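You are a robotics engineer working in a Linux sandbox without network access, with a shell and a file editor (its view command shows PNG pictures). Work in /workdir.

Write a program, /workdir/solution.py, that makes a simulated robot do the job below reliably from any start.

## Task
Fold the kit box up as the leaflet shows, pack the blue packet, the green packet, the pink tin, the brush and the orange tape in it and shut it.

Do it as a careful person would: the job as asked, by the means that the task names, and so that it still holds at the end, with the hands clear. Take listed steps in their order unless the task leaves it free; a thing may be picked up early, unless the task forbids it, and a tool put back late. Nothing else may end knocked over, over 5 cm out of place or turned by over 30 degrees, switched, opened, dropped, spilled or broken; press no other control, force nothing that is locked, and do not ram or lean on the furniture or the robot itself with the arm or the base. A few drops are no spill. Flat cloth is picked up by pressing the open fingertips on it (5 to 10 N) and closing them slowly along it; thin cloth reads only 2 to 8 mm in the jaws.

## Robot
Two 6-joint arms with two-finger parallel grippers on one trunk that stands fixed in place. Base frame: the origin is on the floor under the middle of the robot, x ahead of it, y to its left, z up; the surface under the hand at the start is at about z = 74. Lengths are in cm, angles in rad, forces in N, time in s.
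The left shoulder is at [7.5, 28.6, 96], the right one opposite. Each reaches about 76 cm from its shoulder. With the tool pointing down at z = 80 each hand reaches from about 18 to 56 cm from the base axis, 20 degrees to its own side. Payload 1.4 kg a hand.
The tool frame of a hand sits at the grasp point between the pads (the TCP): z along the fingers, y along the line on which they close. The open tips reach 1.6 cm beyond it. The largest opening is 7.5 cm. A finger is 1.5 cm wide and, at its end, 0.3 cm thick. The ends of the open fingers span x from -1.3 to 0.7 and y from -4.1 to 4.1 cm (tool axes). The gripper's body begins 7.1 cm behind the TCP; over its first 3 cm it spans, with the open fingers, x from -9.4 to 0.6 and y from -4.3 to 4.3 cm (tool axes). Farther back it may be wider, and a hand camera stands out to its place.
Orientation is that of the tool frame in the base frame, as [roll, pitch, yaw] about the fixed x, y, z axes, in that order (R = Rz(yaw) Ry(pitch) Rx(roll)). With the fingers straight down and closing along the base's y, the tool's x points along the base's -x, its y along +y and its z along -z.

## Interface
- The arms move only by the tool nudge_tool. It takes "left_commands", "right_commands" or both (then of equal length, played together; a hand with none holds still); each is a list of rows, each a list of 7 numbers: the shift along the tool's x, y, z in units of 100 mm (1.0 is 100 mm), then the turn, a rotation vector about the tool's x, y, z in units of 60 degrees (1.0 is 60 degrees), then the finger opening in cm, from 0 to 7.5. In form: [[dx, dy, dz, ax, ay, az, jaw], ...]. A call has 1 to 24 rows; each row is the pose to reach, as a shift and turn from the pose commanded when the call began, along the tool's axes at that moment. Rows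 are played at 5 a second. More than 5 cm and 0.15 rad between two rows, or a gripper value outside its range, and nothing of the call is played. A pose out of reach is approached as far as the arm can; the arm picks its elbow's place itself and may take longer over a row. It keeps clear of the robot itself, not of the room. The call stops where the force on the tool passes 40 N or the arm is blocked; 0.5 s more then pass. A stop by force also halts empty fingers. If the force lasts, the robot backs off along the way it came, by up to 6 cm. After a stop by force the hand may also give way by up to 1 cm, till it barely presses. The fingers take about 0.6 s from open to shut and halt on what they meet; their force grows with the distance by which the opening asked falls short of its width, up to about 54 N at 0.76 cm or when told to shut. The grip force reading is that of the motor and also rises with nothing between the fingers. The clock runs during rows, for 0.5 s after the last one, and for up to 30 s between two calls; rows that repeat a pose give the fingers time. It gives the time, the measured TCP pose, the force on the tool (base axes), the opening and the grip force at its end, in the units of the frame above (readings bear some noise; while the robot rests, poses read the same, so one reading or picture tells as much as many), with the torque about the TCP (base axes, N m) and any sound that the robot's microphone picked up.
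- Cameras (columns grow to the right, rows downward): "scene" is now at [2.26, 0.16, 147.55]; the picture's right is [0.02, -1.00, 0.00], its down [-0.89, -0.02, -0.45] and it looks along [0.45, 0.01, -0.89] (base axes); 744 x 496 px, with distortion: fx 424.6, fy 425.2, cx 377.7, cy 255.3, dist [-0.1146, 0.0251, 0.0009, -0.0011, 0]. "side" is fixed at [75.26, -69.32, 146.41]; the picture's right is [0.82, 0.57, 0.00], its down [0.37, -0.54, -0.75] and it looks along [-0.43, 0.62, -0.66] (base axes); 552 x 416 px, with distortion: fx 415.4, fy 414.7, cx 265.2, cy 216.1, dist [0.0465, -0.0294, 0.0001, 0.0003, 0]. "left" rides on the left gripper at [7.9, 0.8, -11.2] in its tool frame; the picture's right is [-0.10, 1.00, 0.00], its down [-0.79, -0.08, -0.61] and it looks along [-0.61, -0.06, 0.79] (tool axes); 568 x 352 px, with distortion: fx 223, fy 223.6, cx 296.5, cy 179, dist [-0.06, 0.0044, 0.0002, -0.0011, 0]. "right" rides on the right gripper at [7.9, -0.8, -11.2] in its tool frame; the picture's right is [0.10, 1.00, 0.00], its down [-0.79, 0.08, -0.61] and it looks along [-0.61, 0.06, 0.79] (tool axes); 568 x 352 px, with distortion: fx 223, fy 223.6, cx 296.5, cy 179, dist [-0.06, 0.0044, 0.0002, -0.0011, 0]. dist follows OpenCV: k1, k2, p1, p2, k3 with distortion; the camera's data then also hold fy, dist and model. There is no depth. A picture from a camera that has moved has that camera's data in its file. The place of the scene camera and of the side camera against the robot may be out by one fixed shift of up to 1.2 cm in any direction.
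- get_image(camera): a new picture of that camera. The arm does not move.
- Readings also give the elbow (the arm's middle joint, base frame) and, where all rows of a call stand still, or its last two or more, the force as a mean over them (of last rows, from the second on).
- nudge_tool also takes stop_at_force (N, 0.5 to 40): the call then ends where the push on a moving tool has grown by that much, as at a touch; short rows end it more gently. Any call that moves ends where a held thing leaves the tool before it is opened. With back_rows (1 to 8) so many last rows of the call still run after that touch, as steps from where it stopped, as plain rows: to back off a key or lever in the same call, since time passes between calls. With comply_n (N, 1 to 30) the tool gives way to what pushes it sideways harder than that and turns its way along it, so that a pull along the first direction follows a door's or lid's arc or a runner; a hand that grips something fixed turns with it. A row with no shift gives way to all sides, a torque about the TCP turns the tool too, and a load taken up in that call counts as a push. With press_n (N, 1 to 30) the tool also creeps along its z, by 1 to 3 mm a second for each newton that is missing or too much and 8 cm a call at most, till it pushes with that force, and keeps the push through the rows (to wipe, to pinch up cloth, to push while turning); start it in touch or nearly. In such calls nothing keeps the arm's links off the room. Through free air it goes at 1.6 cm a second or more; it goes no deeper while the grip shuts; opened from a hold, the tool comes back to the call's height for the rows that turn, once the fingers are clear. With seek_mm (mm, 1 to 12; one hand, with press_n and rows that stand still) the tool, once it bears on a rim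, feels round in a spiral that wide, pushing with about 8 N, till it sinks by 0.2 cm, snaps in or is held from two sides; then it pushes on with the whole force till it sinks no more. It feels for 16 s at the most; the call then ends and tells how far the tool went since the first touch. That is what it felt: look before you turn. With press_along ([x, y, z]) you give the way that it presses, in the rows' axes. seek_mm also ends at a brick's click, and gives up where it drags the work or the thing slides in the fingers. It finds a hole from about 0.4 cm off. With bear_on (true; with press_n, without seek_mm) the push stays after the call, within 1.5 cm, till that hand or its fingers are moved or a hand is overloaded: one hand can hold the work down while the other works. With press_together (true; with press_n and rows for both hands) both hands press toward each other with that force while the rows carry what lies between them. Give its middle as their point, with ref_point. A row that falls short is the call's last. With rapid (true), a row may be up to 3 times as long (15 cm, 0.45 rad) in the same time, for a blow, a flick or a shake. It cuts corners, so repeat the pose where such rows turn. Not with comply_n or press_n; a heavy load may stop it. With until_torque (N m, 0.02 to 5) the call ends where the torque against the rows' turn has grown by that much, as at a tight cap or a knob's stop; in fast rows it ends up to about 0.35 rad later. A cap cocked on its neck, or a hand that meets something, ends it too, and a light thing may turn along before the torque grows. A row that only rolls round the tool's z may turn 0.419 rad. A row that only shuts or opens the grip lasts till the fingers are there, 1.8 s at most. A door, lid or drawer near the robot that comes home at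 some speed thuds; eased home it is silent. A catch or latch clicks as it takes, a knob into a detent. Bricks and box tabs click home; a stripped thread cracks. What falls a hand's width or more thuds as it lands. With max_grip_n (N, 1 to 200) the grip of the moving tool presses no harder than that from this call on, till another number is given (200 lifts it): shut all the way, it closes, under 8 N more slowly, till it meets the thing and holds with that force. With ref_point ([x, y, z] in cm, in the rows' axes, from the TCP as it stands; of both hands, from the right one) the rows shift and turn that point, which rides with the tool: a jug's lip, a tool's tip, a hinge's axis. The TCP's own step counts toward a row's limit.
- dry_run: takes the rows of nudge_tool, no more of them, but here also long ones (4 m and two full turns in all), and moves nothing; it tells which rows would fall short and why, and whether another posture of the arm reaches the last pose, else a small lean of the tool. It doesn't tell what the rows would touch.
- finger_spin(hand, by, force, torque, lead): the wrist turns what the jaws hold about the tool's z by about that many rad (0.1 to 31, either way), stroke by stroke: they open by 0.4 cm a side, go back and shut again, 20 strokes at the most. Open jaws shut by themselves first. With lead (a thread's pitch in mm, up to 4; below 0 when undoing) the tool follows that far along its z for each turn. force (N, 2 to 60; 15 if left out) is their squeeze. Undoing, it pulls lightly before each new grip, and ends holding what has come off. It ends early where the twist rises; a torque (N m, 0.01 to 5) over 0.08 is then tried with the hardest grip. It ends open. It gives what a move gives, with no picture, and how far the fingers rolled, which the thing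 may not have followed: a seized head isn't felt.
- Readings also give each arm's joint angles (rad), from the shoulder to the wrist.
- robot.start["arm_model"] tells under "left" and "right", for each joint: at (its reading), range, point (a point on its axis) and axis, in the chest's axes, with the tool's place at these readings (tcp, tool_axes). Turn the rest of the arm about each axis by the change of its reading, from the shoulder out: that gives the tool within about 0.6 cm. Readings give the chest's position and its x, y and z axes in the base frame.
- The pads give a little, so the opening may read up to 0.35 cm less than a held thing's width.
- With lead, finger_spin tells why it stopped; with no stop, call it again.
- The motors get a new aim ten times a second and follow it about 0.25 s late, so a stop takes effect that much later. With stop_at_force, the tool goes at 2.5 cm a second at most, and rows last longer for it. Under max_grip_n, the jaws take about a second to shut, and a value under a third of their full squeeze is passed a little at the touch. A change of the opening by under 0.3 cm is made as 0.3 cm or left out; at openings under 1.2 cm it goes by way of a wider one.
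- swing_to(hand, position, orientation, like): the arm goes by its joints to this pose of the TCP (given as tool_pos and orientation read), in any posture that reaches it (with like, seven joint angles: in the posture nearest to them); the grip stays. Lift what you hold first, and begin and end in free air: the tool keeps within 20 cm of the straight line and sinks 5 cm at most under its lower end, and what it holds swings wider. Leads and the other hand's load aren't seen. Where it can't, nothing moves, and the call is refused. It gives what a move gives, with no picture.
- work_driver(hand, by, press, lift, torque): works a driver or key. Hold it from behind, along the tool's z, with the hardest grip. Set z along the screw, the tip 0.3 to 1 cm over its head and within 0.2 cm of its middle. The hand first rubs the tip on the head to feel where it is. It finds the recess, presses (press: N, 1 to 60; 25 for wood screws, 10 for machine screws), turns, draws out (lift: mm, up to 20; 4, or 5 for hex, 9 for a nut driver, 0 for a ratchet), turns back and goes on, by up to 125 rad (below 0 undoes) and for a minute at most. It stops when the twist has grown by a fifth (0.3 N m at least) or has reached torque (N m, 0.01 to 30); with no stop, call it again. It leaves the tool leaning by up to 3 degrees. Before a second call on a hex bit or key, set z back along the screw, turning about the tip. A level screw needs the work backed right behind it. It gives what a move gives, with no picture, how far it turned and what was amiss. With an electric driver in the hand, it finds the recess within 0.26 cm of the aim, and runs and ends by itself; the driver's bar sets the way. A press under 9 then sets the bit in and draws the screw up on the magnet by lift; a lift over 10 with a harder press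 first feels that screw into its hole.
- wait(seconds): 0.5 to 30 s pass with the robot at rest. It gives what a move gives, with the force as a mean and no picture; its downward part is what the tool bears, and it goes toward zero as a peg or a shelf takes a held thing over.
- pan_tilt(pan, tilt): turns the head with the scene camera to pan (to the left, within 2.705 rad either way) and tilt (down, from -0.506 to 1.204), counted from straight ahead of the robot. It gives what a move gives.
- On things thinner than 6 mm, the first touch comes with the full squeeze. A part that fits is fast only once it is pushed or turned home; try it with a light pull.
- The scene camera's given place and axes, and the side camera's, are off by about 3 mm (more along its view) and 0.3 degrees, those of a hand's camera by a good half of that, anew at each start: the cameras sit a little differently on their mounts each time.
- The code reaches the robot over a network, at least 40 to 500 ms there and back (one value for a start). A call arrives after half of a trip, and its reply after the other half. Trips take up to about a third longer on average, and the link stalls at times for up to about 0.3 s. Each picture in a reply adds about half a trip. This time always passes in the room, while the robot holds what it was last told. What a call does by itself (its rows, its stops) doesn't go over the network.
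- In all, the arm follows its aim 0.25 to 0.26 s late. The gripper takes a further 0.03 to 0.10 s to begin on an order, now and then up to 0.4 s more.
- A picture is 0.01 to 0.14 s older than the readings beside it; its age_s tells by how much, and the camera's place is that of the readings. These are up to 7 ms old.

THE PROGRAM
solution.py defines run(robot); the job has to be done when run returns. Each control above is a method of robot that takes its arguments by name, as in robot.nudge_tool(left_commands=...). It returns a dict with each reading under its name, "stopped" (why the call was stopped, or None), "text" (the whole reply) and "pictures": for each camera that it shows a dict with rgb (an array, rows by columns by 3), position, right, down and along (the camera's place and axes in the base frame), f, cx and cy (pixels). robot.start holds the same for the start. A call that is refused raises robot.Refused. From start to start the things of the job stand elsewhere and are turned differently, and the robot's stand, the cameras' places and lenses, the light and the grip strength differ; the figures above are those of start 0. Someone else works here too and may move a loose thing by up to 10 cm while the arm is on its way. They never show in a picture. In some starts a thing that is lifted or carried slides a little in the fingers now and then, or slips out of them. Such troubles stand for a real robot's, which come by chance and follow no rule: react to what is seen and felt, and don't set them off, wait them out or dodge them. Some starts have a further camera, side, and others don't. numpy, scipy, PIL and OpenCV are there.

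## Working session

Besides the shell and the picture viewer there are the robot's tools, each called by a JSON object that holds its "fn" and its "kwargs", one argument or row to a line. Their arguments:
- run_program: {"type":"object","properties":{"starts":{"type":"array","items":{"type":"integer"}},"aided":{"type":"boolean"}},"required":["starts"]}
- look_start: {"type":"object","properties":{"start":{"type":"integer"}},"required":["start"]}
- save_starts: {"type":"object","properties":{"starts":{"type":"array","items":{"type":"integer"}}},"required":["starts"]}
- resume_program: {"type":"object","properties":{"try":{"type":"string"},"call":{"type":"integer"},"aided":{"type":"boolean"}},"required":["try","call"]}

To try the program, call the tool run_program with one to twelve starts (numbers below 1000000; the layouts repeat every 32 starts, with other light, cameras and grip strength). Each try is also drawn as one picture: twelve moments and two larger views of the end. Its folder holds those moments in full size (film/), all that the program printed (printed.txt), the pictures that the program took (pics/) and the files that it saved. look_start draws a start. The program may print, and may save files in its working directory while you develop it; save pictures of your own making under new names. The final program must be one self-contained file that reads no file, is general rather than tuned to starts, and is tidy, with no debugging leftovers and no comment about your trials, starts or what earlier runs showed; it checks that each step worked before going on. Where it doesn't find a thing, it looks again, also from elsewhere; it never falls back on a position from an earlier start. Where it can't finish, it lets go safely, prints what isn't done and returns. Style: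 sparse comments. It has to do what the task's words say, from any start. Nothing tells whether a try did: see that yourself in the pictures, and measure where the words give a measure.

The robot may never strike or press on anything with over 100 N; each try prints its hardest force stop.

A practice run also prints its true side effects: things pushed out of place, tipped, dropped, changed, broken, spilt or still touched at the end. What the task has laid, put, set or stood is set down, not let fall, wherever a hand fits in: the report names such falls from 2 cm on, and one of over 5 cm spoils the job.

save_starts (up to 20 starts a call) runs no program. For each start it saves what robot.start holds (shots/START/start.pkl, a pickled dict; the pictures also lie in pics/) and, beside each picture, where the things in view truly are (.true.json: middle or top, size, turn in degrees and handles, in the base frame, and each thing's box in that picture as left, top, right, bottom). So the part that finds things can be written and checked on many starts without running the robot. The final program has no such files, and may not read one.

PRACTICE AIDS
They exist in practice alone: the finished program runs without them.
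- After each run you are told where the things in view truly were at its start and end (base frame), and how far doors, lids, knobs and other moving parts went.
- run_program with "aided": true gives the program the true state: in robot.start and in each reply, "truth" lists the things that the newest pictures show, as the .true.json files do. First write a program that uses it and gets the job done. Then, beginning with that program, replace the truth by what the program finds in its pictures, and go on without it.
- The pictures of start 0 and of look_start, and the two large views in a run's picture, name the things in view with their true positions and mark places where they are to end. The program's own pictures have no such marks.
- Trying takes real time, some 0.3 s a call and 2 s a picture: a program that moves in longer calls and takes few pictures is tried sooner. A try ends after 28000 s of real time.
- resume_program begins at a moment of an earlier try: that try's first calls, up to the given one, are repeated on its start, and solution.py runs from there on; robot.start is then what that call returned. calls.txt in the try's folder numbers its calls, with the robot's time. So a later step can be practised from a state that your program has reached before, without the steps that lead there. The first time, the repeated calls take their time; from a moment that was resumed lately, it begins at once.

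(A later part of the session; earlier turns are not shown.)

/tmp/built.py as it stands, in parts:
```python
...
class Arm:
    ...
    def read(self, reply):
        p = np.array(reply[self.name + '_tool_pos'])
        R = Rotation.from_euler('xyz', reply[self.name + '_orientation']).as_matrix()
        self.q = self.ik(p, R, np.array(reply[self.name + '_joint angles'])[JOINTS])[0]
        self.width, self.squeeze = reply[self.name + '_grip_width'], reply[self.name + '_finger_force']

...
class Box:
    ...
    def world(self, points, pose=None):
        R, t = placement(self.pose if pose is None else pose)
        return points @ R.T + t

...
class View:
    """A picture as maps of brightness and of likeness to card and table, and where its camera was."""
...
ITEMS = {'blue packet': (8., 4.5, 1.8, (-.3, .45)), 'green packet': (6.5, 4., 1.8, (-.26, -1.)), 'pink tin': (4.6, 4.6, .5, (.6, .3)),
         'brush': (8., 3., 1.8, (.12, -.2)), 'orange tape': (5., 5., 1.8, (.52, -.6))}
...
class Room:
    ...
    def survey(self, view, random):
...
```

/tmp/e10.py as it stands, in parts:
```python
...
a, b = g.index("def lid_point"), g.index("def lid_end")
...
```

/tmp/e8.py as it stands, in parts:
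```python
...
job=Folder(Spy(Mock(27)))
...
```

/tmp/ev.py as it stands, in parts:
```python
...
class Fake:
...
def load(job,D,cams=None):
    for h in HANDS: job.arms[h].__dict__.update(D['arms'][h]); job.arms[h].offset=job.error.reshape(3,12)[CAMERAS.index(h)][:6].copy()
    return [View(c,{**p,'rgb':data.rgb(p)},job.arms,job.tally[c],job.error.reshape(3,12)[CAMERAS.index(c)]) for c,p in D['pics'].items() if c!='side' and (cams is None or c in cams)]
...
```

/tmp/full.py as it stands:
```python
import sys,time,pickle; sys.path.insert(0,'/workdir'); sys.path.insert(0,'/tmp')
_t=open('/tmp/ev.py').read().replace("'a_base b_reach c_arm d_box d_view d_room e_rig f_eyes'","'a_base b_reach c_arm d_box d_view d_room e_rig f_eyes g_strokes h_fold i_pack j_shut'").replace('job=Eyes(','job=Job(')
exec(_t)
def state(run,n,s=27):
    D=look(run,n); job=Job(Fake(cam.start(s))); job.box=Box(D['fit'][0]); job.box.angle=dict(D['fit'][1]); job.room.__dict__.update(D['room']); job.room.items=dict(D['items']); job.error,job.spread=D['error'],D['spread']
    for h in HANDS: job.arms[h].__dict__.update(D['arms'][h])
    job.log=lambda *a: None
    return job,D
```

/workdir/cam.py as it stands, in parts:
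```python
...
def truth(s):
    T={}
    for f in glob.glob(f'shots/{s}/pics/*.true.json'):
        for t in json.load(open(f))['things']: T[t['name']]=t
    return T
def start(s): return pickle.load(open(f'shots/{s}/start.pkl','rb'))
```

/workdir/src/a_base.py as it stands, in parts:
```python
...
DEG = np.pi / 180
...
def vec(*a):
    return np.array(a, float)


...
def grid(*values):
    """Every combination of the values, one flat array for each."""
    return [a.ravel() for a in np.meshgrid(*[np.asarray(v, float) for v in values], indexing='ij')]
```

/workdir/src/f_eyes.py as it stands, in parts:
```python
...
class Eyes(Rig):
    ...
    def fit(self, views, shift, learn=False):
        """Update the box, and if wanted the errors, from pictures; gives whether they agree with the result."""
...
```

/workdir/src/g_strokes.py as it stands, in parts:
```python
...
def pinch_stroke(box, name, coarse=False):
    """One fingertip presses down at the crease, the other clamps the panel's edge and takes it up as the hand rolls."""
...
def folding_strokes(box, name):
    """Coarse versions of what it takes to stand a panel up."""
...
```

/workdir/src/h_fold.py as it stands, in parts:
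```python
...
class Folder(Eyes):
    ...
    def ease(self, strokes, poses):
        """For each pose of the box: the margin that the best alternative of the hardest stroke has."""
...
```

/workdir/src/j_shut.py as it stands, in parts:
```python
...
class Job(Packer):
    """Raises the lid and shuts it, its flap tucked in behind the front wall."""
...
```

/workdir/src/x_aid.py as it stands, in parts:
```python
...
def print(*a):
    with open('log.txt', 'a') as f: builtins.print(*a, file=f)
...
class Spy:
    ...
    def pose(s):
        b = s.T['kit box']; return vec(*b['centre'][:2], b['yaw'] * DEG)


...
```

```bash
cd /workdir; cat src/f_eyes.py src/x_aid.py src/x_main.py
```

```text
# ---------------------------------------------------------------- watching the box

MOUNT = np.r_[[.13] * 3, [.17 * DEG] * 3]
UNKNOWN = np.r_[[DEG] * 6, [.6] * 3, [.3 * DEG] * 3, [2 * DEG] * 6, MOUNT, [2 * DEG] * 6, MOUNT]
UNSTEADY = np.r_[vec(.1, .1, .1, .3, .3, .3) * DEG, MOUNT / 6]
GROUPS = [['side+'], ['side-'], ['front', 'top', 'inner'], ['back', 'lid'], ['wing+'], ['wing-'], ['flap']] + [[n] for n in NAMES if 'ear' in n]
FIXED = .1                                               # the doubt, in degrees, about a crease that cannot move


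def least(name):
    return -50 if 'ear' in name else -10 if name in ('back', 'lid') else -2


class Eyes(Rig):
    """Keeps the box's pose and angles, and the errors of the cameras and joints, fitted to the pictures."""

    def __init__(self, robot):
        super().__init__(robot)
        self.tally = {camera: np.zeros((160, 160)) for camera in CAMERAS}
        self.error, self.spread = np.zeros(36), np.diag(UNKNOWN ** 2)
        self.doubt, self.pressed, self.tucked = dict.fromkeys(PANELS, FIXED), set(), False

    def view(self, camera, reply=None):
        picture = (reply or self.robot.get_image(camera=camera))['pictures'][camera]
        return View(camera, picture, self.arms, self.tally[camera], self.error.reshape(3, 12)[CAMERAS.index(camera)])

    def expect(self, name, angle, doubt=15.):
        self.box.angle[name], self.doubt[name] = angle, doubt

    def probes(self, view):
        """Points that should look like card (1) or not (-1), on the panels whose angles are sure."""
        sure = ~KIN[[self.doubt[name] > (3 if name in ('back', 'lid') else 8) for name in NAMES]].any(0)
        outline = Outline(view, self.box.pose, self.box.angles(), np.flatnonzero(sure[OWNER])[::2])
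        point, normal, free = outline.point[0], outline.normal[0], outline.free[0]
        points = [point[~free][::2]] + [point[free] + k * normal[free] for k in (-.3, -1.2, .3, 1.2)]
        return np.vstack(points), np.repeat((.6, 1, 1, -1, -1), [len(p) for p in points])

    def locate(self, views, shift):
        """Search for the box's pose within about so many cm; gives how well the best one fits."""
        probes = [(view, self.box.local(points), signs) for view in views for points, signs in [self.probes(view)]]
        spread, old = shift * vec(1, 1, .04), self.box.pose

        def score(poses):
            return sum(view.likeness(placed(points, poses), 0) @ signs for view, points, signs in probes) - dot(*[(poses - old) / spread] * 2)

        crowd = old + spread * self.random.normal(size=(int(150 * shift), 3))
        self.box.pose, best = search(score, np.vstack([old, crowd]), spread * .8 / shift ** .5, self.random)
        return best

    def align(self, view):
        """A first guess of the errors of a hand that is not calibrated yet."""
        (points, signs), own = self.probes(view), np.repeat(CAMERAS, 12) == view.camera
        root = np.linalg.cholesky(self.spread[own][:, own])

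        def score(draws):
            twist = draws @ (view.twists @ root).T
            return view.likeness((points - view.C - twist[:, None, :3]) @ rotv(twist[:, 3:]) + view.C, 0) @ signs - dot(draws, draws) / 2

        return own * np.tile(root @ search(score, self.random.normal(size=(600, 12)), .5, self.random, 8)[0], 3)

    def scan(self, views, group, expected):
        """Try other angles for a group of creases; gives how far that changed them."""
        index, doubt = [NAMES.index(name) for name in group], np.array([self.doubt[name] for name in group])
        old, chosen = self.box.angles(), np.flatnonzero(KIN[index[0]][OWNER])[::2]
        low, high = least(group[0]), 112

        def score(values):
            angles = np.repeat(old, len(values), 0)
            angles[:, index] = values
            far = dot(*[(values - expected[index]) / np.maximum(doubt, 4)] * 2)
            return (sum(Outline(view, self.box.pose, angles, chosen).support(2 if view.arm else 1) for view in views)
                    - 4 * np.log(1 + far / 2) - 99 * ((values < low) | (values > high)).any(1))

        if len(group) == 1:
            crowd, rounds = np.arange(low, high, 3.)[:, None], 1
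        else:
            draws = self.random.normal(size=(300 if doubt.max() > 5 else 60, len(group)))
            draws[::2] *= 2.5
            crowd, rounds = np.clip(expected[index] + np.maximum(doubt, 3) * draws, low, high), 3
        best = search(score, np.vstack([old[0, index], crowd]), 3., self.random, rounds)[0]
        self.box.angle.update(zip(group, best))
        return abs(best - old[0, index]).max()

    def refine(self, views, angles, guess):
        """Fit everything to the edges; also gives the share of the box's contour that is seen where it should be."""
        n, noise = len(NAMES), np.zeros(12 * len(views))
        x, mean = np.r_[self.box.pose, guess, self.box.angles()[0], noise], np.r_[self.box.pose, self.error, angles, noise]
        doubt = np.maximum(list(self.doubt.values()), np.minimum(abs(self.box.angles()[0] - angles), 10))
        known = np.diag(np.r_[.7, .7, .03, UNKNOWN, doubt, np.tile(UNSTEADY, len(views))] ** -2.)
        known[3:39, 3:39] = np.linalg.inv(self.spread)
        for reach in (5, 4, 3, 2):
            angles, rows = x[None, 39:39 + n], []
            R, t = (a[0] for a in stacked_frames(x[:3], angles))
            axes, creases = turned(R, [p.axis for p in PANELS.values()]), turned(R, [p.crease for p in PANELS.values()]) + t
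            for k, view in enumerate(views):
                lasting, passing = 3 + 12 * CAMERAS.index(view.camera) + np.arange(12), 39 + n + 12 * k + np.arange(12)
                view.place(x[lasting] + x[passing])
                outline = Outline(view, x[:3], angles)
                (offset, clarity), point, normal = outline.offsets(reach + 2 * bool(view.arm)), outline.point[0], outline.normal[0]
                J, contour = np.zeros((len(point), len(x))), outline.free[0] & ~HINGED
                J[:, :3] = np.c_[normal[:, :2], cross(point - vec(*x[:2], 0), normal)[:, 2]]
                J[:, lasting] = J[:, passing] = -np.c_[normal, cross(point - view.C, normal)] @ view.twists
                J[:, 40:39 + n] = (dot(cross(axes, point[:, None] - creases), normal[:, None]) * KIN.T[OWNER])[:, 1:] * DEG
                sigma = np.hypot(outline.scale[0], np.where(contour, .06, .13))
                rows.append((J / sigma[:, None], offset / sigma, clarity, contour))
            J, offset, clarity, contour = (np.concatenate(a) for a in zip(*rows))
            step = np.zeros(len(x))
            for width in np.maximum(reach / vec(1.5, 2.5, 3.5), 1.2):
                weight = .4 * np.clip(clarity, 0, 1.5) * (clarity > .15) / (1 + ((offset - J @ step) / width) ** 2) ** 2
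                total = known + J.T @ (J * weight[:, None])
                step = np.linalg.solve(total, J.T @ (weight * offset) - known @ (x - mean))
            x = x + step
        seen = contour & (abs(clarity) > .3)
        return x, np.linalg.inv(total), ((clarity > .3) & (abs(offset - J @ step) < 2))[seen].sum() / (seen.sum() + 5)

    def fit(self, views, shift, learn=False):
        """Update the box, and if wanted the errors, from pictures; gives whether they agree with the result."""
        pose, angles, guess = self.box.pose, self.box.angles()[0], self.error
        self.locate(views[:1] if learn else views, shift)
        for view in views[1:] if learn else ():
            guess = guess + self.align(view)
        free = [name for name in NAMES if self.doubt[name] > FIXED]
        for again in range(3):
            groups = [[name for name in group if name in free] for group in GROUPS]
            change = max([self.scan(views, group, angles) for group in groups if group], default=0)
            if again and change < 7:
                break
            x, spread, self.share = self.refine(views, angles, guess)
            self.box.pose = x[:3]
            self.box.angle.update({name: x[39 + NAMES.index(name)] for name in free})
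        if self.share < .6:
            self.box.pose, self.box.angle = pose, dict(zip(NAMES, angles))
            return False
        for name in free:
            i = 39 + NAMES.index(name)
            self.expect(name, np.clip(x[i], least(name), 115), spread[i, i] ** .5 + FIXED)
        if learn:
            self.error, self.spread = x[3:39], spread[3:39, 3:39]
            for arm, error in zip(self.arms.values(), self.error.reshape(3, 12)[1:, :6]):
                arm.way, arm.offset = arm.way + error - arm.offset, error
        return True

    def glance(self, hand=None, shift=1.5, learn=False):
        """Look with the head and a hand; gives whether the box was made out."""
        self.doubt = {name: np.hypot(doubt, 1.5 * (doubt > FIXED)) for name, doubt in self.doubt.items()}
        self.views = [self.view(camera) for camera in ('scene', hand) if camera]
        if not (self.fit(self.views, shift, learn) or self.fit(self.views, 7, learn)):
            return False
        self.room.items.update(self.room.spot(self.views[0], self.box, self.random))
        return True

    def look(self, hand=None, shift=1.5):
        if not self.glance(hand, shift):
            raise Trouble('the box is not seen where it should be')

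    def viewpoint(self, arm, target, tilt=.3, roll=0.):
        """Take a hand to about the target, its camera looking outward from there."""
        shoulder = vec(6, 30 * arm.side, target[2])
        out, (back, up, share) = unit(target - shoulder), grid((0, 3, 6, 10, 15), (0, 3, 7), (1, .5))
        R = rotv(cross(out, EZ) * tilt) @ spin(EZ, roll * share * arm.side) @ frame(-EZ, -out)
        stroke = Stroke([key(target - along(back, out) + along(up, EZ), R, 3.)], (back + up) / 4 - share)
        self.begin(self.choose(stroke, self.obstacles(), hands=[arm.name]))

    def stand_back(self):
        for arm in sorted(self.arms.values(), key=lambda arm: -arm.planned()[0][2]):
            self.park(arm)

    def review(self):
        """Look from wherever it takes to make out the box again."""
        self.stand_back()
        if self.glance(shift=6):
            return
        self.doubt = {name: 20. if doubt > FIXED else doubt for name, doubt in self.doubt.items()}
        for arm in self.arms.values():
            self.viewpoint(arm, vec(self.box.pose[0] - 6, self.box.pose[1] + 10 * arm.side, TABLE + 18))
            if self.glance(arm.name, 4):
                return

    def find_blank(self):
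        self.room.survey(self.view('scene', self.robot.start), self.random)
        self.stand_back()
        for pan, tilt in ((0, 1.07), (0, .9), (.3, 1.07), (-.3, 1.07)):
            self.robot.pan_tilt(pan=pan, tilt=tilt)
            view, guesses = self.view('scene'), []
            for x, y, yaw in zip(*grid([43], (-12, 12), (0, np.pi))):
                self.box = Box((x, y, yaw))
                guesses.append((self.locate([view], 9), tuple(self.box.pose)))
            self.box = Box(max(guesses)[1])
            if self.room.survey(view, self.random) and self.glance(learn=True):
                return
        raise Trouble('the blank and the leaflet are not found')

    def calibrate(self):
        """Both hands look at the flat blank from several sides, which shows the errors of their joints."""
        for arm in self.arms.values():
            good = 0
            for x, y, z, tilt, roll in ((-4, 16, 16, .2, 0), (-6, 13, 12, .3, 1.1), (6, 14, 14, .6, -.9), (-8, 18, 10, 0, -.5),
                                        (-10, -3, 12, .3, .6), (-2, 3, 11, .5, -.4), (-8, 8, 18, .1, .3), (0, 10, 15, .3, -.2)):
                if good < 6:
                    self.viewpoint(arm, self.box.world(8 * EY) + vec(x, y * arm.side, z), tilt, roll)
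                    good += self.glance(arm.name, learn=True)
            if good < 3:
                raise Trouble(f'the {arm.name} camera does not make out the blank')
import pickle, os, glob, time
np.set_printoptions(precision=1, suppress=True, linewidth=200)
import builtins
def print(*a):
    with open('log.txt', 'a') as f: builtins.print(*a, file=f)
TRUE = {'front': 'front wall', 'top': 'wall top', 'inner': 'inner wall', 'back': 'back wall', 'lid': 'lid', 'flap': 'lid flap'}
for _t, _w in (('+', 'right'), ('-', 'left')):
    TRUE.update({'side' + _t: _w + ' side', 'front ear' + _t: _w + ' front ear', 'back ear' + _t: _w + ' back ear', 'wing' + _t: _w + ' lid wing'})
SHORT = {n: ''.join(w[0] for w in n.split())+(n[-1] if n[-1] in '+-' else n[1:3]) for n in TRUE}


SEEN = {}


class Spy:
    def __init__(s, robot):
        s.r, s.start, s.Refused, s.n, s.T, s.clock, s.fresh = robot, robot.start, robot.Refused, 0, {}, robot.start['clock'], {}
        s.take(robot.start)

    def take(s, r):
        s.clock = r.get('clock', s.clock)
        s.P = (getattr(s, 'P', None) if 'P' in s.__dict__ else [])[-3:] + [(c, {**{k: v for k, v in p.items() if k != 'rgb'}, 'n': s.n}) for c, p in (r.get('pictures') or {}).items()]
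        for t in r.get('truth', []): s.T[t['name']] = t; s.fresh[t['name']] = s.n

    def __getattr__(s, name):
        def call(**k):
            r = getattr(s.r, name)(**k); s.n += 1; s.take(r)
            if name == 'nudge_tool':
                s.reply = r
                odd = [l for l in r['text'].split('\n') if not l.startswith(('left_', 'right_', 'chest', 'head', 'clock', 'truth', 'stops so far')) and 'joints allow' not in l and l]
                if odd: print('   ', s.n, ' / '.join(odd)[:400])
            return r
        return call

    def pics(s, n): return dict(s.P[-n:])

    def angles(s):
        A = {n: s.T['kit box ' + w]['now'] for n, w in TRUE.items() if 'kit box ' + w in s.T}
        if 'lid' in A and 'centre' in s.T['kit box lid'] and s.fresh['kit box lid'] >= s.fresh.get('kit box back wall', -1) and s.T['kit box lid']['centre'][2] > 75:
            p = Box(s.pose()).local(vec(*s.T['kit box lid']['centre'])); l = A['lid'] * DEG
            A['back'] = (np.arctan2(p[2] - .15, p[1] - 9.15) - np.arctan2(8.68 * np.sin(l), 5.05 + 8.68 * np.cos(l))) / DEG
        return A

    def pose(s):
        b = s.T['kit box']; return vec(*b['centre'][:2], b['yaw'] * DEG)


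class Dev:
    def log(self, what, plan, *more):
        T, E = self.robot.angles(), dict(self.box.angle)
        if not T: T = E
        for X in (T, E):
            if 'top' in X and 'inner' in X: X['inner'] += X['top']
        new = [n for n, a in T.items() if n in E and (abs(a - SEEN.get(n, (0, 0))[0]) > 2.5 or abs(E[n] - SEEN.get(n, (0, 0))[1]) > 4)]
        A = ' '.join('%s %.0f%s%.0f' % (SHORT[n], E[n], '/' if self.robot.n - self.robot.fresh.get('kit box ' + TRUE[n], 0) < 4 else '~', T[n]) for n in new)
        SEEN.update({n: (T[n], E[n]) for n in new})
        p = self.box.pose / vec(1, 1, DEG); e = p - self.robot.pose() / vec(1, 1, DEG) if 'kit box' in self.robot.T else 0 * p; e[2] = wrap(e[2], 360)
        print('%d %.0fs' % (self.robot.n, self.robot.clock), what, plan and '%s m%.1f' % (plan.hand[0], plan.margin), *[round(float(m), 2) if isinstance(m, float) else m for m in more],
              '|', p.round(), e if abs(e / (1, 1, 4)).max() > .3 else '', 'sh%.2f' % self.share if self.share < .8 else '', A)

    def play(self, arm, aims, jaws, hold=1, **options):
        try:
            return super().play(arm, aims, jaws, hold, **options)
        finally:
            r = self.robot.reply; F = np.array(r[arm.name + '_contact_force'])
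            if norm(F) > 15 or norm(arm.force[:3]) > 10:
                with open('forces.txt', 'a') as f: builtins.print(self.robot.n, arm.name[0], 'plan', arm.force[:3], 'read', F, 'felt', arm.felt(), 'q', arm.q, 'tip', arm.pose()[0], 'z', arm.pose()[1][:, 2], 'w %.1f' % arm.width, r['stopped'] or '', file=f)

    def glance(self, hand=None, shift=1.5, learn=False):
        D = dict(arms={h: dict(a.__dict__) for h, a in self.arms.items()}, prior=(self.box.pose.copy(), dict(self.box.angle)), doubt=dict(self.doubt), shift=shift, learn=learn,
                 error=self.error, spread=self.spread, room={k: v for k, v in self.room.__dict__.items() if k not in ('bare', 'maps')})
        ok = super().glance(hand, shift, learn)
        D.update(pics=self.robot.pics(len(self.views)), T=dict(self.robot.T), fresh=dict(self.robot.fresh), fit=(self.box.pose.copy(), dict(self.box.angle), self.share, ok), items=dict(self.room.items))
        if not ok: print('   not seen', self.robot.n, '%.2f' % self.share)
        pickle.dump(D, open('look%04d.pkl' % self.robot.n, 'wb'))
        return ok

    def checkpoint(self, label):
        state = {k: v for k, v in self.__dict__.items() if k not in ('robot', 'arms', 'box', 'room', 'last', 'failures', 'views', 'cramped')}
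        D = dict(state=state, arms={h: a.__dict__ for h, a in self.arms.items()}, box=self.box.__dict__, room={k: v for k, v in self.room.__dict__.items() if k != 'maps'}, T=self.robot.T, n=self.robot.n, label=label,
                 start={k: v for k, v in self.robot.start.items() if k != 'pictures'})
        self.note(self.robot.wait(seconds=.5)); D['n'] = self.robot.n; D['clock'] = self.robot.clock; D['tip'] = self.arms['left'].q.copy()
        if not os.environ.get('MOCK'): pickle.dump(D, open('/workdir/ck/%s_%s.pkl' % (os.path.basename(os.getcwd()), label), 'wb'))
        print('checkpoint', label, 'call', self.robot.n)


def resumed(Job, robot):
    spy = Spy(robot)
    if robot.start['clock'] < 1: return Job(spy), None
    for f in sorted(glob.glob('/workdir/ck/*.pkl'))[::-1]:
        D = pickle.load(open(f, 'rb'))
        if abs(D['clock'] - robot.start['clock']) < .06 and abs(np.array(robot.start['left_joint angles'])[JOINTS] - D['tip']).max() < .01:
            spy.start = D['start']; job = Job(spy); job.__dict__.update(D['state']); job.box = Box(vec(0, 0, 0)); job.box.__dict__.update(D['box']); job.room.__dict__.update(D['room'])
            for h in HANDS: job.arms[h].__dict__.update(D['arms'][h])
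            spy.T = {**D['T'], **spy.T}; spy.fresh = dict.fromkeys(spy.T, 0); spy.n = D['n']; print('resumed', f)
            return job, D['label']
    raise RuntimeError('no checkpoint %s' % robot.start['clock'])





class Trial(Dev, Job):
    pass


def run(robot):
    job, at = resumed(Trial, robot)
    def cal():
        job.find_blank(); job.calibrate(); r = job.room
        job.log('cal', None, vec(r.near, r.far, r.right, r.left), r.leaflet / vec(1, 1, DEG), {n[:5]: round(float(norm(p[:2] - job.robot.T[n]['centre'][:2])), 1) if n in job.robot.T else 0 for n, p in r.items.items()})
    steps = [('cal', cal)] + job.fold_up() + [('pack', job.pack_all), ('shut', job.shut)]
    first = [n for n, f in steps].index(at) + 1 if at else 0
    for n, f in steps[first:]:
        try: f()
        except Exception:
            import traceback; print(traceback.format_exc()[-900:]); return
        job.checkpoint(n)
    job.stand_back(); print('cpu %.0f' % time.process_time())
```

```bash
cd /workdir; cat src/i_pack.py src/j_shut.py; cat /tmp/p.py; cat /tmp/t4.py
```

```text
# ---------------------------------------------------------------- packing

SLOTS = {'blue packet': (-5, 3.9), 'green packet': (5.25, 3.9), 'pink tin': (3.6, -3), 'brush': (.25, 3.9), 'orange tape': (-3.6, -3)}


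def across(name, yaw, rock, roll):
    """Tool orientations that close across an item, and the fingertips' offsets from the middle of its foot."""
    turn, rock, roll = grid(np.arange(0, 360, 15 if ITEMS[name][0] == ITEMS[name][1] else 180), rock, roll)
    R = spin(EZ, yaw + turn * DEG) @ spin(EY, rock * DEG) @ spin(EX, roll * DEG) @ frame(-EZ, EX)
    low = .3 + .65 * abs(R[:, 2, 0]) + ITEMS[name][1] / 2 * abs(R[:, 2, 1])
    return R, along(low, EZ) + .6 * R[:, :, 2] * vec(1, 1, 0), rock, roll


def pick_stroke(name, pose, rock):
    R, offset, rock, roll = across(name, pose[2], [rock], (-10, 0, 10))
    tip, jaw = vec(*pose[:2], TABLE) + offset, min(7.5, ITEMS[name][1] + 2.6)
    above = tip + along(8.5 - offset[:, 2], EZ) - 3 * R[:, :, 2] * vec(1, 1, 0)
    keys = [key(above, R, jaw), key(tip + 2.5 * EZ, R, jaw), key(tip + along(1.3 * abs(R[:, 2, 1]), EZ), R, jaw), key(tip, R, ITEMS[name][1])]
    return Stroke(keys + [key(above, R, ITEMS[name][1])], abs(roll) / 6 + abs(rock - 8) / 25)


def place_stroke(name, held, hand=0):
    R, offset, rock, roll = across(name, np.pi / 2, held + vec(-10, 0, 10), [0])
    tip, jaw = vec(*SLOTS[name], CARD) + offset, ITEMS[name][1] + .9
    above = tip + along(8.5 - offset[:, 2], EZ)
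    keys = [key(above, R, jaw), key(tip + 2.5 * EZ, R, jaw), key(tip, R, jaw, -1.5 * EZ), key(above, R, jaw)]
    return Stroke(keys, abs(rock - held) / 8, hand)


def drag_stroke(start, ends, cost):
    """The shut fingers press on an item and draw it along."""
    tools = leanings(60, 15, 8)
    i, j = (a.astype(int) for a in grid(range(len(tools)), range(len(ends))))
    R, pull = tools[i], unit(ends[j] - start)
    offset = along(1.8 + .65 * abs(R[:, 2, 0]), EZ)
    start, end, force = start + offset, ends[j] + offset, 2 * pull - 4.5 * EZ
    keys = [key(start + 6 * EZ - 4 * R[:, :, 2] * vec(1, 1, 0), R), key(start + .8 * EZ, R), key(start, R, 0, -4.5 * EZ), key(end, R, 0, force)]
    return Stroke(keys + [key(end, R), key(end + 6 * EZ, R)], cost[j] + 2 * (1 + R[:, 2, 2]))


class Packer(Folder):
    """Puts the items into the open box."""

    def footprint(self, name):
        return self.box.local(self.room.top(name, self.room.items[name]))

    def packed(self, name):
        if name not in self.contents():
            return False
        u, v = self.footprint(name).T[:2]
        return abs(u).max() < 8.9 and -6.4 < v.min() and v.max() < 8.7

    def spot_with_hand(self, names):
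        self.room.items.update({name: pose for name, pose in self.room.spot(self.views[1], self.box, self.random).items() if name in names})

    def seek(self, name):
        """Look for an item with the head, and then with the hands."""
        self.room.items.pop(name, None)
        self.review()
        for x, y in zip(*grid((36, 52), (38, -38, 10, -10))):
            if name in self.room.items:
                return
            arm = self.arms['left' if y > 0 else 'right']
            self.viewpoint(arm, vec(x, y, TABLE + 20))
            self.glance(arm.name, 3)
            self.spot_with_hand(set(ITEMS) - set(self.room.items))
        if name not in self.room.items:
            raise Trouble(f'the {name} is not found')

    def sight(self, plan, name):
        """Go above an item and look at it from there; gives how far it is from where it was."""
        self.begin(plan)
        was = self.room.items.pop(name)
        self.look(plan.hand)
        self.spot_with_hand([name])
        if name not in self.room.items:
            self.room.items[name] = was
            raise Trouble(f'the {name} is not under the hand')
        pose = self.room.items[name]
        pose[2] = was[2] + wrap(pose[2] - was[2], np.pi) * (ITEMS[name][0] > ITEMS[name][1])
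        return norm((pose - was) * vec(1, 1, 6))

    def drag(self, name):
        """Draw an item to where it is easy to take, or to its place if it lies in the box."""
        start = vec(*self.room.items[name][:2], TABLE)
        if name in self.contents():
            ends, cost = self.box.world(vec(*SLOTS[name], 0))[None], np.zeros(1)
        else:
            way, far = grid(np.arange(16) * np.pi / 8, (5, 9, 14, 19))
            ends = start + along(far * np.cos(way), EX) + along(far * np.sin(way), EY)
            things = np.vstack([self.box.world(self.box.rims()), self.room.loose([name])])[:, :2]
            gaps = norm(np.linspace(start, ends, 5)[1:, :, None, :2] - things).min(-1) - ITEMS[name][0] / 2
            reach = np.hypot(ends[:, 0] - 6, abs(ends[:, 1]) - 30)
            cost = (np.exp(1 - gaps / 1.5).clip(0, 9).sum(0) + np.exp((reach - 48) / 7) + np.exp((28 - reach) / 3) + far / 20
                    + 99 * (self.room.rim_gap(ends) < 6))
            ends, cost = ends[np.argsort(cost)[:5]], np.sort(cost)[:5]
        plan = self.choose(drag_stroke(start, ends, cost), self.obstacles([name]))
        if plan.margin < -.6:
            raise Trouble(f'the {name} is out of reach')
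        if self.sight(plan, name) < 4:
            shift = vec(*self.room.items[name][:2], TABLE) - start
            self.move(plan.arm, [key(tip + shift, *rest) for tip, *rest in plan.keys], step=1.5)
            self.seek(name)
        self.log('drag', plan, name, self.room.items[name])

    def carry(self, name, pick, rock):
        arm, width = pick.arm, ITEMS[name][1]
        keys = pick_stroke(name, self.room.items[name], rock).keys(pick.index)
        self.move(arm, keys[:3], step=1.5)
        held = self.grip(arm, 0, 18, hold=5)
        del self.room.items[name]
        if abs(held - width) > .9:
            raise Trouble(f'missed the {name}')
        self.room.handled.add(name)
        self.move(arm, [key(*k[:2]) for k in keys[3:]], step=1.5)
        place = self.plan(place_stroke(name, rock), others=self.arms[OTHER[arm.name]].balls(), hands=[arm.name])
        self.park(self.arms[OTHER[arm.name]], place.balls())
        self.travel(arm, key(*place.keys[0][:2]), 4., .1)
        self.glance(arm.name)
        keys = self.again(place, place_stroke(name, rock))
        self.move(arm, [key(tip, R, 0, force) for tip, R, jaw, force, moment in keys[:3]], step=1.2)
        self.log('carry', pick, name, rock, place.margin, held, arm.width, self.box.local(arm.pose()[0]))
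        if abs(arm.width - width) > .9:
            raise Trouble(f'lost the {name}')
        self.grip(arm, keys[3][2], hold=4)
        self.move(arm, keys[3:], step=1.5)
        self.room.items[name] = vec(*self.box.world(vec(*SLOTS[name], 0))[:2], self.box.pose[2] + np.pi / 2)
        self.look(arm.name)
        self.spot_with_hand([name])

    def pack(self, name):
        def step():
            if name not in self.room.items or self.failures:
                self.seek(name)
            if self.packed(name):
                return
            options = []
            for hand, rock in [(hand, rock) for hand in HANDS for rock in (-12, 0, 12, 24, 34)]:
                pick = self.choose(pick_stroke(name, self.room.items[name], rock), self.obstacles([name]), hands=[hand])
                if pick.margin > -.2:
                    place = self.choose(place_stroke(name, rock).moved(*placement(self.box.pose)), self.obstacles([name]), hands=[hand])
                    options.append((pick.score + min(place.score, 30 - place.margin), place.margin, pick, rock))
            if not options:
                return self.drag(name)
            score, margin, pick, rock = min(options, key=lambda option: option[0])
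            if margin < -.3:
                pose = self.box.pose
                self.suit(place_stroke(name, rock, pick.arm.side * np.sign(np.cos(pose[2]))))
                if self.box.pose is not pose:
                    return
            if self.sight(pick, name) < 2:
                self.carry(name, pick, rock)
            self.log('packed', None, name, self.box.local(vec(*self.room.items[name][:2], 0))[:2])
        self.persist('packing the ' + name, lambda: self.packed(name), step, 9)

    def pack_all(self):
        for name in list(ITEMS) * 2:
            self.pack(name)

# ---------------------------------------------------------------- shutting

class Job(Packer):
    """Raises the lid and shuts it, its flap tucked in behind the front wall."""

    def slope(self):
        return self.box.angle['back'] + self.box.angle['lid']

    def lift_lid(self, clasp, hand):
        plan = self.plan(lift_stroke(self.box), family('back'), clasp.arm.balls(), [hand])
        plan, keys = self.bring(plan, lambda: lift_stroke(self.box))
        self.move(plan.arm, keys[:2])
        if self.grip(plan.arm, 0, 10, hold=4) < .08:
            raise Trouble('missed the wing')
        self.move(plan.arm, keys[2:8])
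        self.move(plan.arm, keys[8:], max_grip_n=200)
        self.expect('back', self.box.angle['back'] + 9, 9)
        self.expect('lid', self.box.angle['lid'] + 4, 6)
        self.look(hand)
        self.log('lifted', plan)

    def raise_lid(self):
        lid, wall, ajar = family('back'), family('front') + EARS[2:], Box(self.box.pose)
        ajar.angle.update(back=max(15., self.box.angle['back']), lid=self.box.angle['lid'])
        self.suit(lift_stroke(self.box), push_stroke(ajar), clasp_stroke(ajar))
        push, clasp = self.partners(lambda: push_stroke(ajar), lid, lambda: clasp_stroke(ajar), wall, True)
        clasp, holding = self.approach(lambda: clasp_stroke(self.box), wall, clasp, push.balls()[:1], [clasp.hand])
        self.move(clasp.arm, holding[:2])
        if self.grip(clasp.arm, 0) < .08:
            raise Trouble('missed the front wall')
        self.move(clasp.arm, holding[2:4])
        for attempt in range(3):
            if lid_end(self.box)[2] < 3.5:
                self.lift_lid(clasp, push.hand)
        if lid_end(self.box)[2] < 3:
            raise Trouble('the lid lies flat')
        push, keys = self.bring(self.plan(push_stroke(self.box), lid, clasp.balls(), [push.hand], True), lambda: push_stroke(self.box))
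        holding = self.again(clasp, clasp_stroke(self.box))
        self.move(push.arm, keys[:3])
        self.move(push.arm, keys[3:9])
        self.move(clasp.arm, holding[2:3])
        self.move(clasp.arm, [key(holding[2][0] + .6 * placement(self.box.pose)[0][:, 1], holding[2][1], 2.1), holding[8]], step=1.)
        self.move(push.arm, keys[9:10])
        self.move(clasp.arm, holding[10:])
        self.move(push.arm, keys[10:11])
        self.room.items = {}
        self.expect('back', 89, 2)
        self.expect('lid', 57, 6)
        self.look(clasp.hand)
        self.log('over', push)
        if self.slope() < 130:
            raise Trouble('the lid has fallen back')
        self.cap(clasp.arm, push.arm, keys[11:])

    def cap(self, arm, other, away=()):
        start, flap, v = self.slope() - 88, self.box.angle['flap'], placement(self.box.pose)[0][:, 1]

        def make():
            return cap_stroke(start, flap)

        there = other.balls()
        cap = self.choose(make().moved(*placement(self.box.pose)), None, [there] * 3 + [there + 99] * 9, [arm.name], True)
        self.last = cap
        self.travel(arm, cap.keys[0])
        self.move(arm, cap.keys[1:3], step=1.)
        if away:
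            self.move(other, away)
        prop = self.plan(prop_stroke(), NAMES, cap.balls(), [other.name])
        self.travel(other, prop.keys[0])
        self.expect('lid', max(start + 2, 64), 3)
        self.glance(other.name)
        self.log('took', cap)
        propping = self.again(prop, prop_stroke())
        self.move(other, propping[:4], step=1.)
        self.box.pose[:2] += (self.box.local(other.pose()[0])[1] - 9.7) * v[:2]
        keys, bias = self.again(cap, make()), np.zeros(3)
        for i in range(3, 8):
            bias = self.settle(arm, keys[i], bias, vec(3, 3, 1))
            self.log('cap', prop, i, bias, self.box.local(arm.pose()[0])[1:], self.box.local(keys[i][0])[1:])
        self.move(arm, keys[8:11], step=1.)
        self.move(arm, keys[11:])
        self.move(other, propping[4:])
        self.expect('back', 87, 2)
        self.expect('lid', 88, 10)
        self.expect('flap', 80, 20)
        self.look(arm.name)
        self.log('shut', None)

    def shut(self):
        def step():
            if self.box.angle['back'] < 25:
                for name in EARS[:2]:
                    self.fold_ear(name, 77)
            self.release()
            self.doubt.update(dict.fromkeys(WINGS + EARS, FIXED))
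            if self.slope() < 130:
                return self.raise_lid()
            cap = cap_stroke(self.slope() - 88, self.box.angle['flap'])
            self.suit(cap, prop_stroke())
            plan = self.plan(cap)
            self.park(self.arms[OTHER[plan.hand]], plan.balls())
            self.cap(plan.arm, self.arms[OTHER[plan.hand]])
        self.persist('shutting the lid', lambda: self.slope() > 174, step, 4, ['back', 'lid', 'flap'])

class Trial(Dev, Job):
    verbose = False

    def tell(self, arm, what=''):
        T = self.robot.angles(); b = Box(self.robot.pose()); b.angle.update(T)
        e = free_edge(b, 'inner')[0]; tip, R = arm.pose(); R0 = placement(self.box.pose)[0]; Rl = R0.T @ R
        y = Rl[:, 1] * np.sign(Rl[1, 1]); p = self.box.local(tip)
        print('   ', self.robot.n, what, 'f/t/i %.0f %.0f %.0f' % (T['front'], T['top'], T['inner']), 'edge', e[1:], 'outer', (p - y * arm.width / 2), 'inner', (p + y * arm.width / 2)[1:], 'z', Rl[:, 2] * 10, 'w %.2f sq %.0f' % (arm.width, arm.squeeze), 'F', R0.T @ arm.felt(), 'box', (self.robot.pose() - self.box.pose)[:2])

    def move(self, arm, keys, step=2., **options):
        if not self.verbose or arm.force[2] < -12 and arm.jaw == 0 and arm.width < .05: return super().move(arm, keys, step, **options)
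        for k in keys:
            super().move(arm, [k], step, **options); self.tell(arm)

    def grip(self, arm, *a, **k):
        w = super().grip(arm, *a, **k)
        if self.verbose: self.tell(arm, 'grip')
        return w

    def capture(self, arm, keys):
        self.verbose = True
        try:
            super().capture(arm, keys)
        except Trouble:
            self.verbose = False; raise

    def tuck(self):
        self.verbose = True
        super().tuck()
        raise KeyError


def run(robot):
    job, at = resumed(Trial, robot)
    try: job.fold_front()
    except Exception:
        import traceback; print(traceback.format_exc()[-300:])
exec(open('/tmp/t10.py').read().split("if __name__")[0])
S={n:[] for n in ITEMS}; ims=[]; F0={n:[] for n in ITEMS}
for s in range(32):
    st=cam.start(s); T=cam.truth(s); job=Eyes(Fake(st)); b=T['kit box']
    v=View('scene',st['pictures']['scene'],job.arms,job.tally['scene'],job.error[:12])
    job.box=Box(vec(*b['centre'][:2],b['yaw']*DEG)); job.locate([v],1.5); e=job.box.pose[:2]-b['centre'][:2]
    ok=job.room.survey(v,job.random); r=job.room
    if not ok: print(s,'no survey'); continue
    F=r.spot(v,job.box,job.random)
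    for n in ITEMS:
        m,p=r.misfit[n]
        if n not in T: 
            if n in F: print(s,n,'ghost',m,p)
            continue
        d=norm(p[:2]-T[n]['centre'][:2]-e); a=wrap(p[2]/DEG-T[n]['yaw'],180)*(ITEMS[n][0]!=ITEMS[n][1])
        hid=pick(v.robot.astype(np.float32),v.pixels(vec(*T[n]['centre'])+np.c_[np.array(grid((-2,2),(-2,2))).T,[0]*4])).max()>0
        if n in F: S[n].append((d,abs(a),*m))
        if d>3: F0[n].append(min(m))
        if (n in F and (d>.8 or abs(a)>6)) or (n not in F and not hid): print(s,n,n in F,hid,m,'%.1f %d'%(d,a)); ims.append(tile(job,v,st['pictures']['scene']['rgb'],n,T[n]['centre'],p))
for n in S: print(n,len(S[n]),np.mean(S[n],0),np.min(S[n],0)[2:],'false max',max(F0[n],default=0))
if ims: cv2.imwrite('v/a.png',np.hstack(ims[:8]))
```

```bash
cd /workdir; cat > /tmp/t5.py <<'EOF'
exec(open('/tmp/full.py').read())
np.set_printoptions(precision=1,suppress=True,linewidth=200)
for s in range(32):
    st=cam.start(s); T=cam.truth(s); job=Job(Fake(st)); b=T['kit box']
    v=View('scene',st['pictures']['scene'],job.arms,job.tally['scene'],job.error[:12])
    job.box=Box(vec(*b['centre'][:2],b['yaw']*DEG))
    ok=job.room.survey(v,job.random); r=job.room
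    if not ok: print(s,'no survey'); continue
    r.items={n:vec(*T[n]['centre'][:2],T[n]['yaw']*DEG) for n in ITEMS if n in T}
    rims=job.box.world(job.box.rims())
    E={n:job.ease(folding_strokes(job.box,n),job.box.pose[None])[0] for n in ('side+','side-','wing+','wing-','flap')}
    E['inner']=job.ease([pinch_stroke(job.box,'inner',True)],job.box.pose[None])[0]
    print(s,'near %.0f'%r.near,job.box.pose/vec(1,1,DEG),'com %.1f'%(rims[:,0].mean()-r.near),'fit %.1f'%r.fit(rims,job.box.pose,[]),' '.join('%s %.1f'%kv for kv in E.items()))
    pickle.dump((job.box.pose,{k:v for k,v in r.__dict__.items() if k not in('bare','maps')}),open('/tmp/room%d.pkl'%s,'wb'))
EOF
time python3 /tmp/t5.py
```

```text
0 no survey
1 near 25 [ 44.6 -15.5  18. ] com 17.9 fit 2.5 side+ -5.9 side- 2.1 wing+ 2.1 wing- 1.3 flap 2.1 inner 2.1
2 no survey
3 near 29 [44.7  6.4 29. ] com 12.8 fit 2.6 side+ 2.1 side- 2.1 wing+ 2.1 wing- -9.0 flap 2.1 inner 2.1
4 near 35 [47.6 -4.   2. ] com 12.2 fit 3.5 side+ -9.0 side- -2.2 wing+ -8.6 wing- -2.6 flap 2.1 inner 2.1
5 near 28 [ 44.1   7.2 -14. ] com 16.9 fit 2.4 side+ -4.4 side- 2.1 wing+ -9.0 wing- 2.1 flap 2.1 inner 2.1
6 no survey
7 near 34 [50.3 -6.7 18. ] com 14.9 fit 2.3 side+ -5.0 side- 1.7 wing+ 1.3 wing- -4.2 flap 2.1 inner 2.1
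8 near 24 [44.3 -9.2 20. ] com 18.9 fit 2.6 side+ -2.7 side- 2.1 wing+ 2.1 wing- -1.1 flap 2.1 inner 2.1
9 near 24 [45.4  5.5 38. ] com 18.0 fit -1.1 side+ 2.1 side- 2.1 wing+ 2.1 wing- -3.1 flap 1.8 inner 1.7
10 no survey
11 near 29 [49.5 -1.9 13. ] com 19.3 fit 5.1 side+ -5.9 side- 2.1 wing+ -3.2 wing- 2.1 flap 2.1 inner 2.1
12 near 24 [40.5 -7.   1. ] com 15.9 fit 3.1 side+ -3.8 side- 1.0 wing+ -3.7 wing- 1.9 flap 2.1 inner 2.1
13 no survey
14 no survey
15 no survey
16 near 34 [50.7 -9.8 23. ] com 14.3 fit 3.5 side+ -7.6 side- 1.7 wing+ 2.1 wing- -7.0 flap 2.1 inner 1.8
17 no survey
18 near 19 [40.2 -3.6 16. ] com 19.7 fit 1.5 side+ 0.4 side- 2.1 wing+ 2.1 wing- -3.7 flap 2.1 inner 2.1
19 no survey
20 near 34 [50.6 -3.9 19. ] com 15.1 fit 2.1 side+ -4.2 side- 1.7 wing+ 0.9 wing- -4.1 flap 2.1 inner 2.1
21 near 20 [39.3 18.6  6. ] com 19.2 fit 2.5 side+ -3.6 side- 0.2 wing+ -3.1 wing- -1.5 flap 2.1 inner 2.1
22 near 24 [ 46.  -13.7 -20. ] com 24.4 fit -0.7 side+ -1.0 side- 2.1 wing+ -8.0 wing- -0.3 flap 2.1 inner 2.1
23 no survey
24 near 19 [ 34.5 -12.3  24. ] com 13.0 fit 5.5 side+ 2.1 side- 1.5 wing+ 2.1 wing- -9.0 flap 0.4 inner 2.1
25 no survey
26 no survey
27 near 29 [44.3 -5.6  5. ] com 14.6 fit 1.9 side+ -5.2 side- 2.1 wing+ -3.4 wing- 0.8 flap 2.1 inner 2.1
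28 near 25 [40.6 -6.8 -5. ] com 16.1 fit 0.1 side+ -2.2 side- 1.3 wing+ -6.0 wing- 2.1 flap 2.1 inner 2.1
29 near 34 [ 52.3 -10.4  14. ] com 16.7 fit 2.1 side+ -8.8 side- 0.5 wing+ -3.2 wing- 1.1 flap 2.1 inner 2.1
30 near 30 [  46.6    8.4 -176. ] com 17.5 fit 3.8 side+ 2.1 side- -8.0 wing+ 2.1 wing- -9.0 flap 2.1 inner 2.1
31 no survey
real	0m5.667s
user	0m7.955s
sys	0m0.280s
```

```bash
cd /workdir; cat > /tmp/t6.py <<'EOF'
exec(open('/tmp/full.py').read())
np.set_printoptions(precision=1,suppress=True,linewidth=200)
def mk(s):
    job=Job(Fake(cam.start(s))); p,r=pickle.load(open('/tmp/room%d.pkl'%s,'rb')); job.room.__dict__.update(r); job.box=Box(p); return job
if __name__=='__main__':
  for s in (4,7,16,20,29):
    job=mk(s); print(s,job.room.near,job.box.pose/vec(1,1,DEG),{n[:4]:p[:2] for n,p in job.room.items.items()})
    st=folding_strokes(job.box,'side+'); rims=job.box.rims()
    for yaw in (0,15,30,45,60):
        xs,ys=grid(np.arange(38,56,1.),np.arange(-24,25,3))
        poses=np.c_[xs,ys,0*xs+yaw*DEG]
        com=np.array([job.box.world(rims,p)[:,0].mean()-job.room.near for p in poses])
        room=np.array([job.room.fit(job.box.world(rims,p),p,[]) for p in poses])
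        e=job.ease(st,poses)
        out=[]
        for lim in (4,6,8):
            k=(com>=lim)&(room>=0)
            if k.any():
                i=np.flatnonzero(k)[e[k].argmax()]; out.append('com%d: %s e%.1f'%(lim,poses[i,:2],e[i]))
        print('  yaw',yaw,' | '.join(out))
EOF
time python3 /tmp/t6.py
```

```text
4 35.25 [47.6 -4.   2. ] {'blue': array([ 66.5, -30. ]), 'gree': array([ 56.8, -35.4]), 'pink': array([ 48.4, -46.1]), 'brus': array([48.3, 37.9]), 'oran': array([63. , 34.1])}
  yaw 0 com4: [ 41. -18.] e-3.9 | com6: [ 42. -18.] e-4.9 | com8: [44. 18.] e-6.9
  yaw 15 com4: [41.  3.] e0.1 | com6: [44.  0.] e-1.3 | com8: [47. -3.] e-2.5
  yaw 30 com4: [42. -3.] e2.1 | com6: [44.  3.] e2.1 | com8: [46.  0.] e1.7
  yaw 45 com4: [44. -9.] e2.1 | com6: [46. -3.] e2.1 | com8: [48.  3.] e2.1
  yaw 60 com4: [ 44. -12.] e2.1 | com6: [46. -9.] e2.1 | com8: [48. -6.] e2.1
7 33.75 [50.3 -6.7 18. ] {'blue': array([ 41.4, -34.5]), 'gree': array([ 66.1, -29. ]), 'pink': array([ 67.9, -40.1]), 'brus': array([48.4, 43.9]), 'oran': array([65. , 32.8])}
  yaw 0 com4: [39. -6.] e-2.2 | com6: [40. -3.] e-2.9 | com8: [42. -3.] e-4.9
  yaw 15 com4: [40.  6.] e1.5 | com6: [42.  6.] e1.4 | com8: [44.  6.] e0.2
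  yaw 30 com4: [41. -3.] e2.1 | com6: [43.  0.] e2.1 | com8: [45.  6.] e2.1
  yaw 45 com4: [42. -9.] e2.1 | com6: [44. -9.] e2.1 | com8: [46. -3.] e2.1
  yaw 60 com4: [ 43. -12.] e2.1 | com6: [45. -9.] e2.1 | com8: [47. -9.] e2.1
16 34.25 [50.7 -9.8 23. ] {'blue': array([ 42.8, -36.9]), 'gree': array([ 78. , -31.6]), 'pink': array([ 52.1, -37.9]), 'brus': array([57.2, 32.4]), 'oran': array([46. , 47.1])}
  yaw 0 com4: [40. -3.] e-2.9 | com6: [41. -3.] e-3.9 | com8: [43. -3.] e-5.9
  yaw 15 com4: [40.  9.] e1.9 | com6: [42.  9.] e1.5 | com8: [44.  6.] e0.2
  yaw 30 com4: [41. -3.] e2.1 | com6: [43.  0.] e2.1 | com8: [45.  6.] e2.1
  yaw 45 com4: [43. -9.] e2.1 | com6: [45. -6.] e2.1 | com8: [47.  0.] e2.1
  yaw 60 com4: [ 43. -12.] e2.1 | com6: [45. -9.] e2.1 | com8: [47. -9.] e2.1
20 33.75 [50.6 -3.9 19. ] {'blue': array([ 44.5, -31.5]), 'gree': array([ 58.8, -40.7]), 'pink': array([ 61.9, -27. ]), 'brus': array([38.6, 37.3]), 'oran': array([65.7, 25.1])}
  yaw 0 com4: [39. -6.] e-2.2 | com6: [40. 15.] e-3.0 | com8: [42. 18.] e-4.9
  yaw 15 com4: [40. 12.] e1.5 | com6: [42. 12.] e1.0 | com8: [44. 12.] e-1.0
  yaw 30 com4: [41. -3.] e2.1 | com6: [43.  0.] e2.1 | com8: [45. -3.] e1.7
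  yaw 45 com4: [42. -6.] e2.1 | com6: [44. -6.] e2.1 | com8: [46. -3.] e2.1
  yaw 60 com4: [43. -6.] e2.1 | com6: [45. -6.] e2.1 | com8: [47. -6.] e2.1
29 34.25 [ 52.3 -10.4  14. ] {'blue': array([ 49.1, -47.2]), 'gree': array([ 52.8, -37.2]), 'pink': array([ 66.1, -37. ]), 'brus': array([41.4, 41.9]), 'oran': array([50.4, 33.9])}
  yaw 0 com4: [40. -9.] e-2.9 | com6: [ 41. -12.] e-3.9 | com8: [ 43. -12.] e-6.0
  yaw 15 com4: [40.  0.] e0.6 | com6: [42.  0.] e-1.5 | com8: [47. -3.] e-2.5
  yaw 30 com4: [41. -3.] e2.1 | com6: [43.  0.] e2.1 | com8: [45.  6.] e2.1
  yaw 45 com4: [43. -9.] e2.1 | com6: [45. -6.] e2.1 | com8: [47.  0.] e2.1
  yaw 60 com4: [ 43. -15.] e2.1 | com6: [45. -9.] e2.1 | com8: [47. -9.] e2.1
real	0m57.252s
user	0m53.034s
sys	0m3.533s
```

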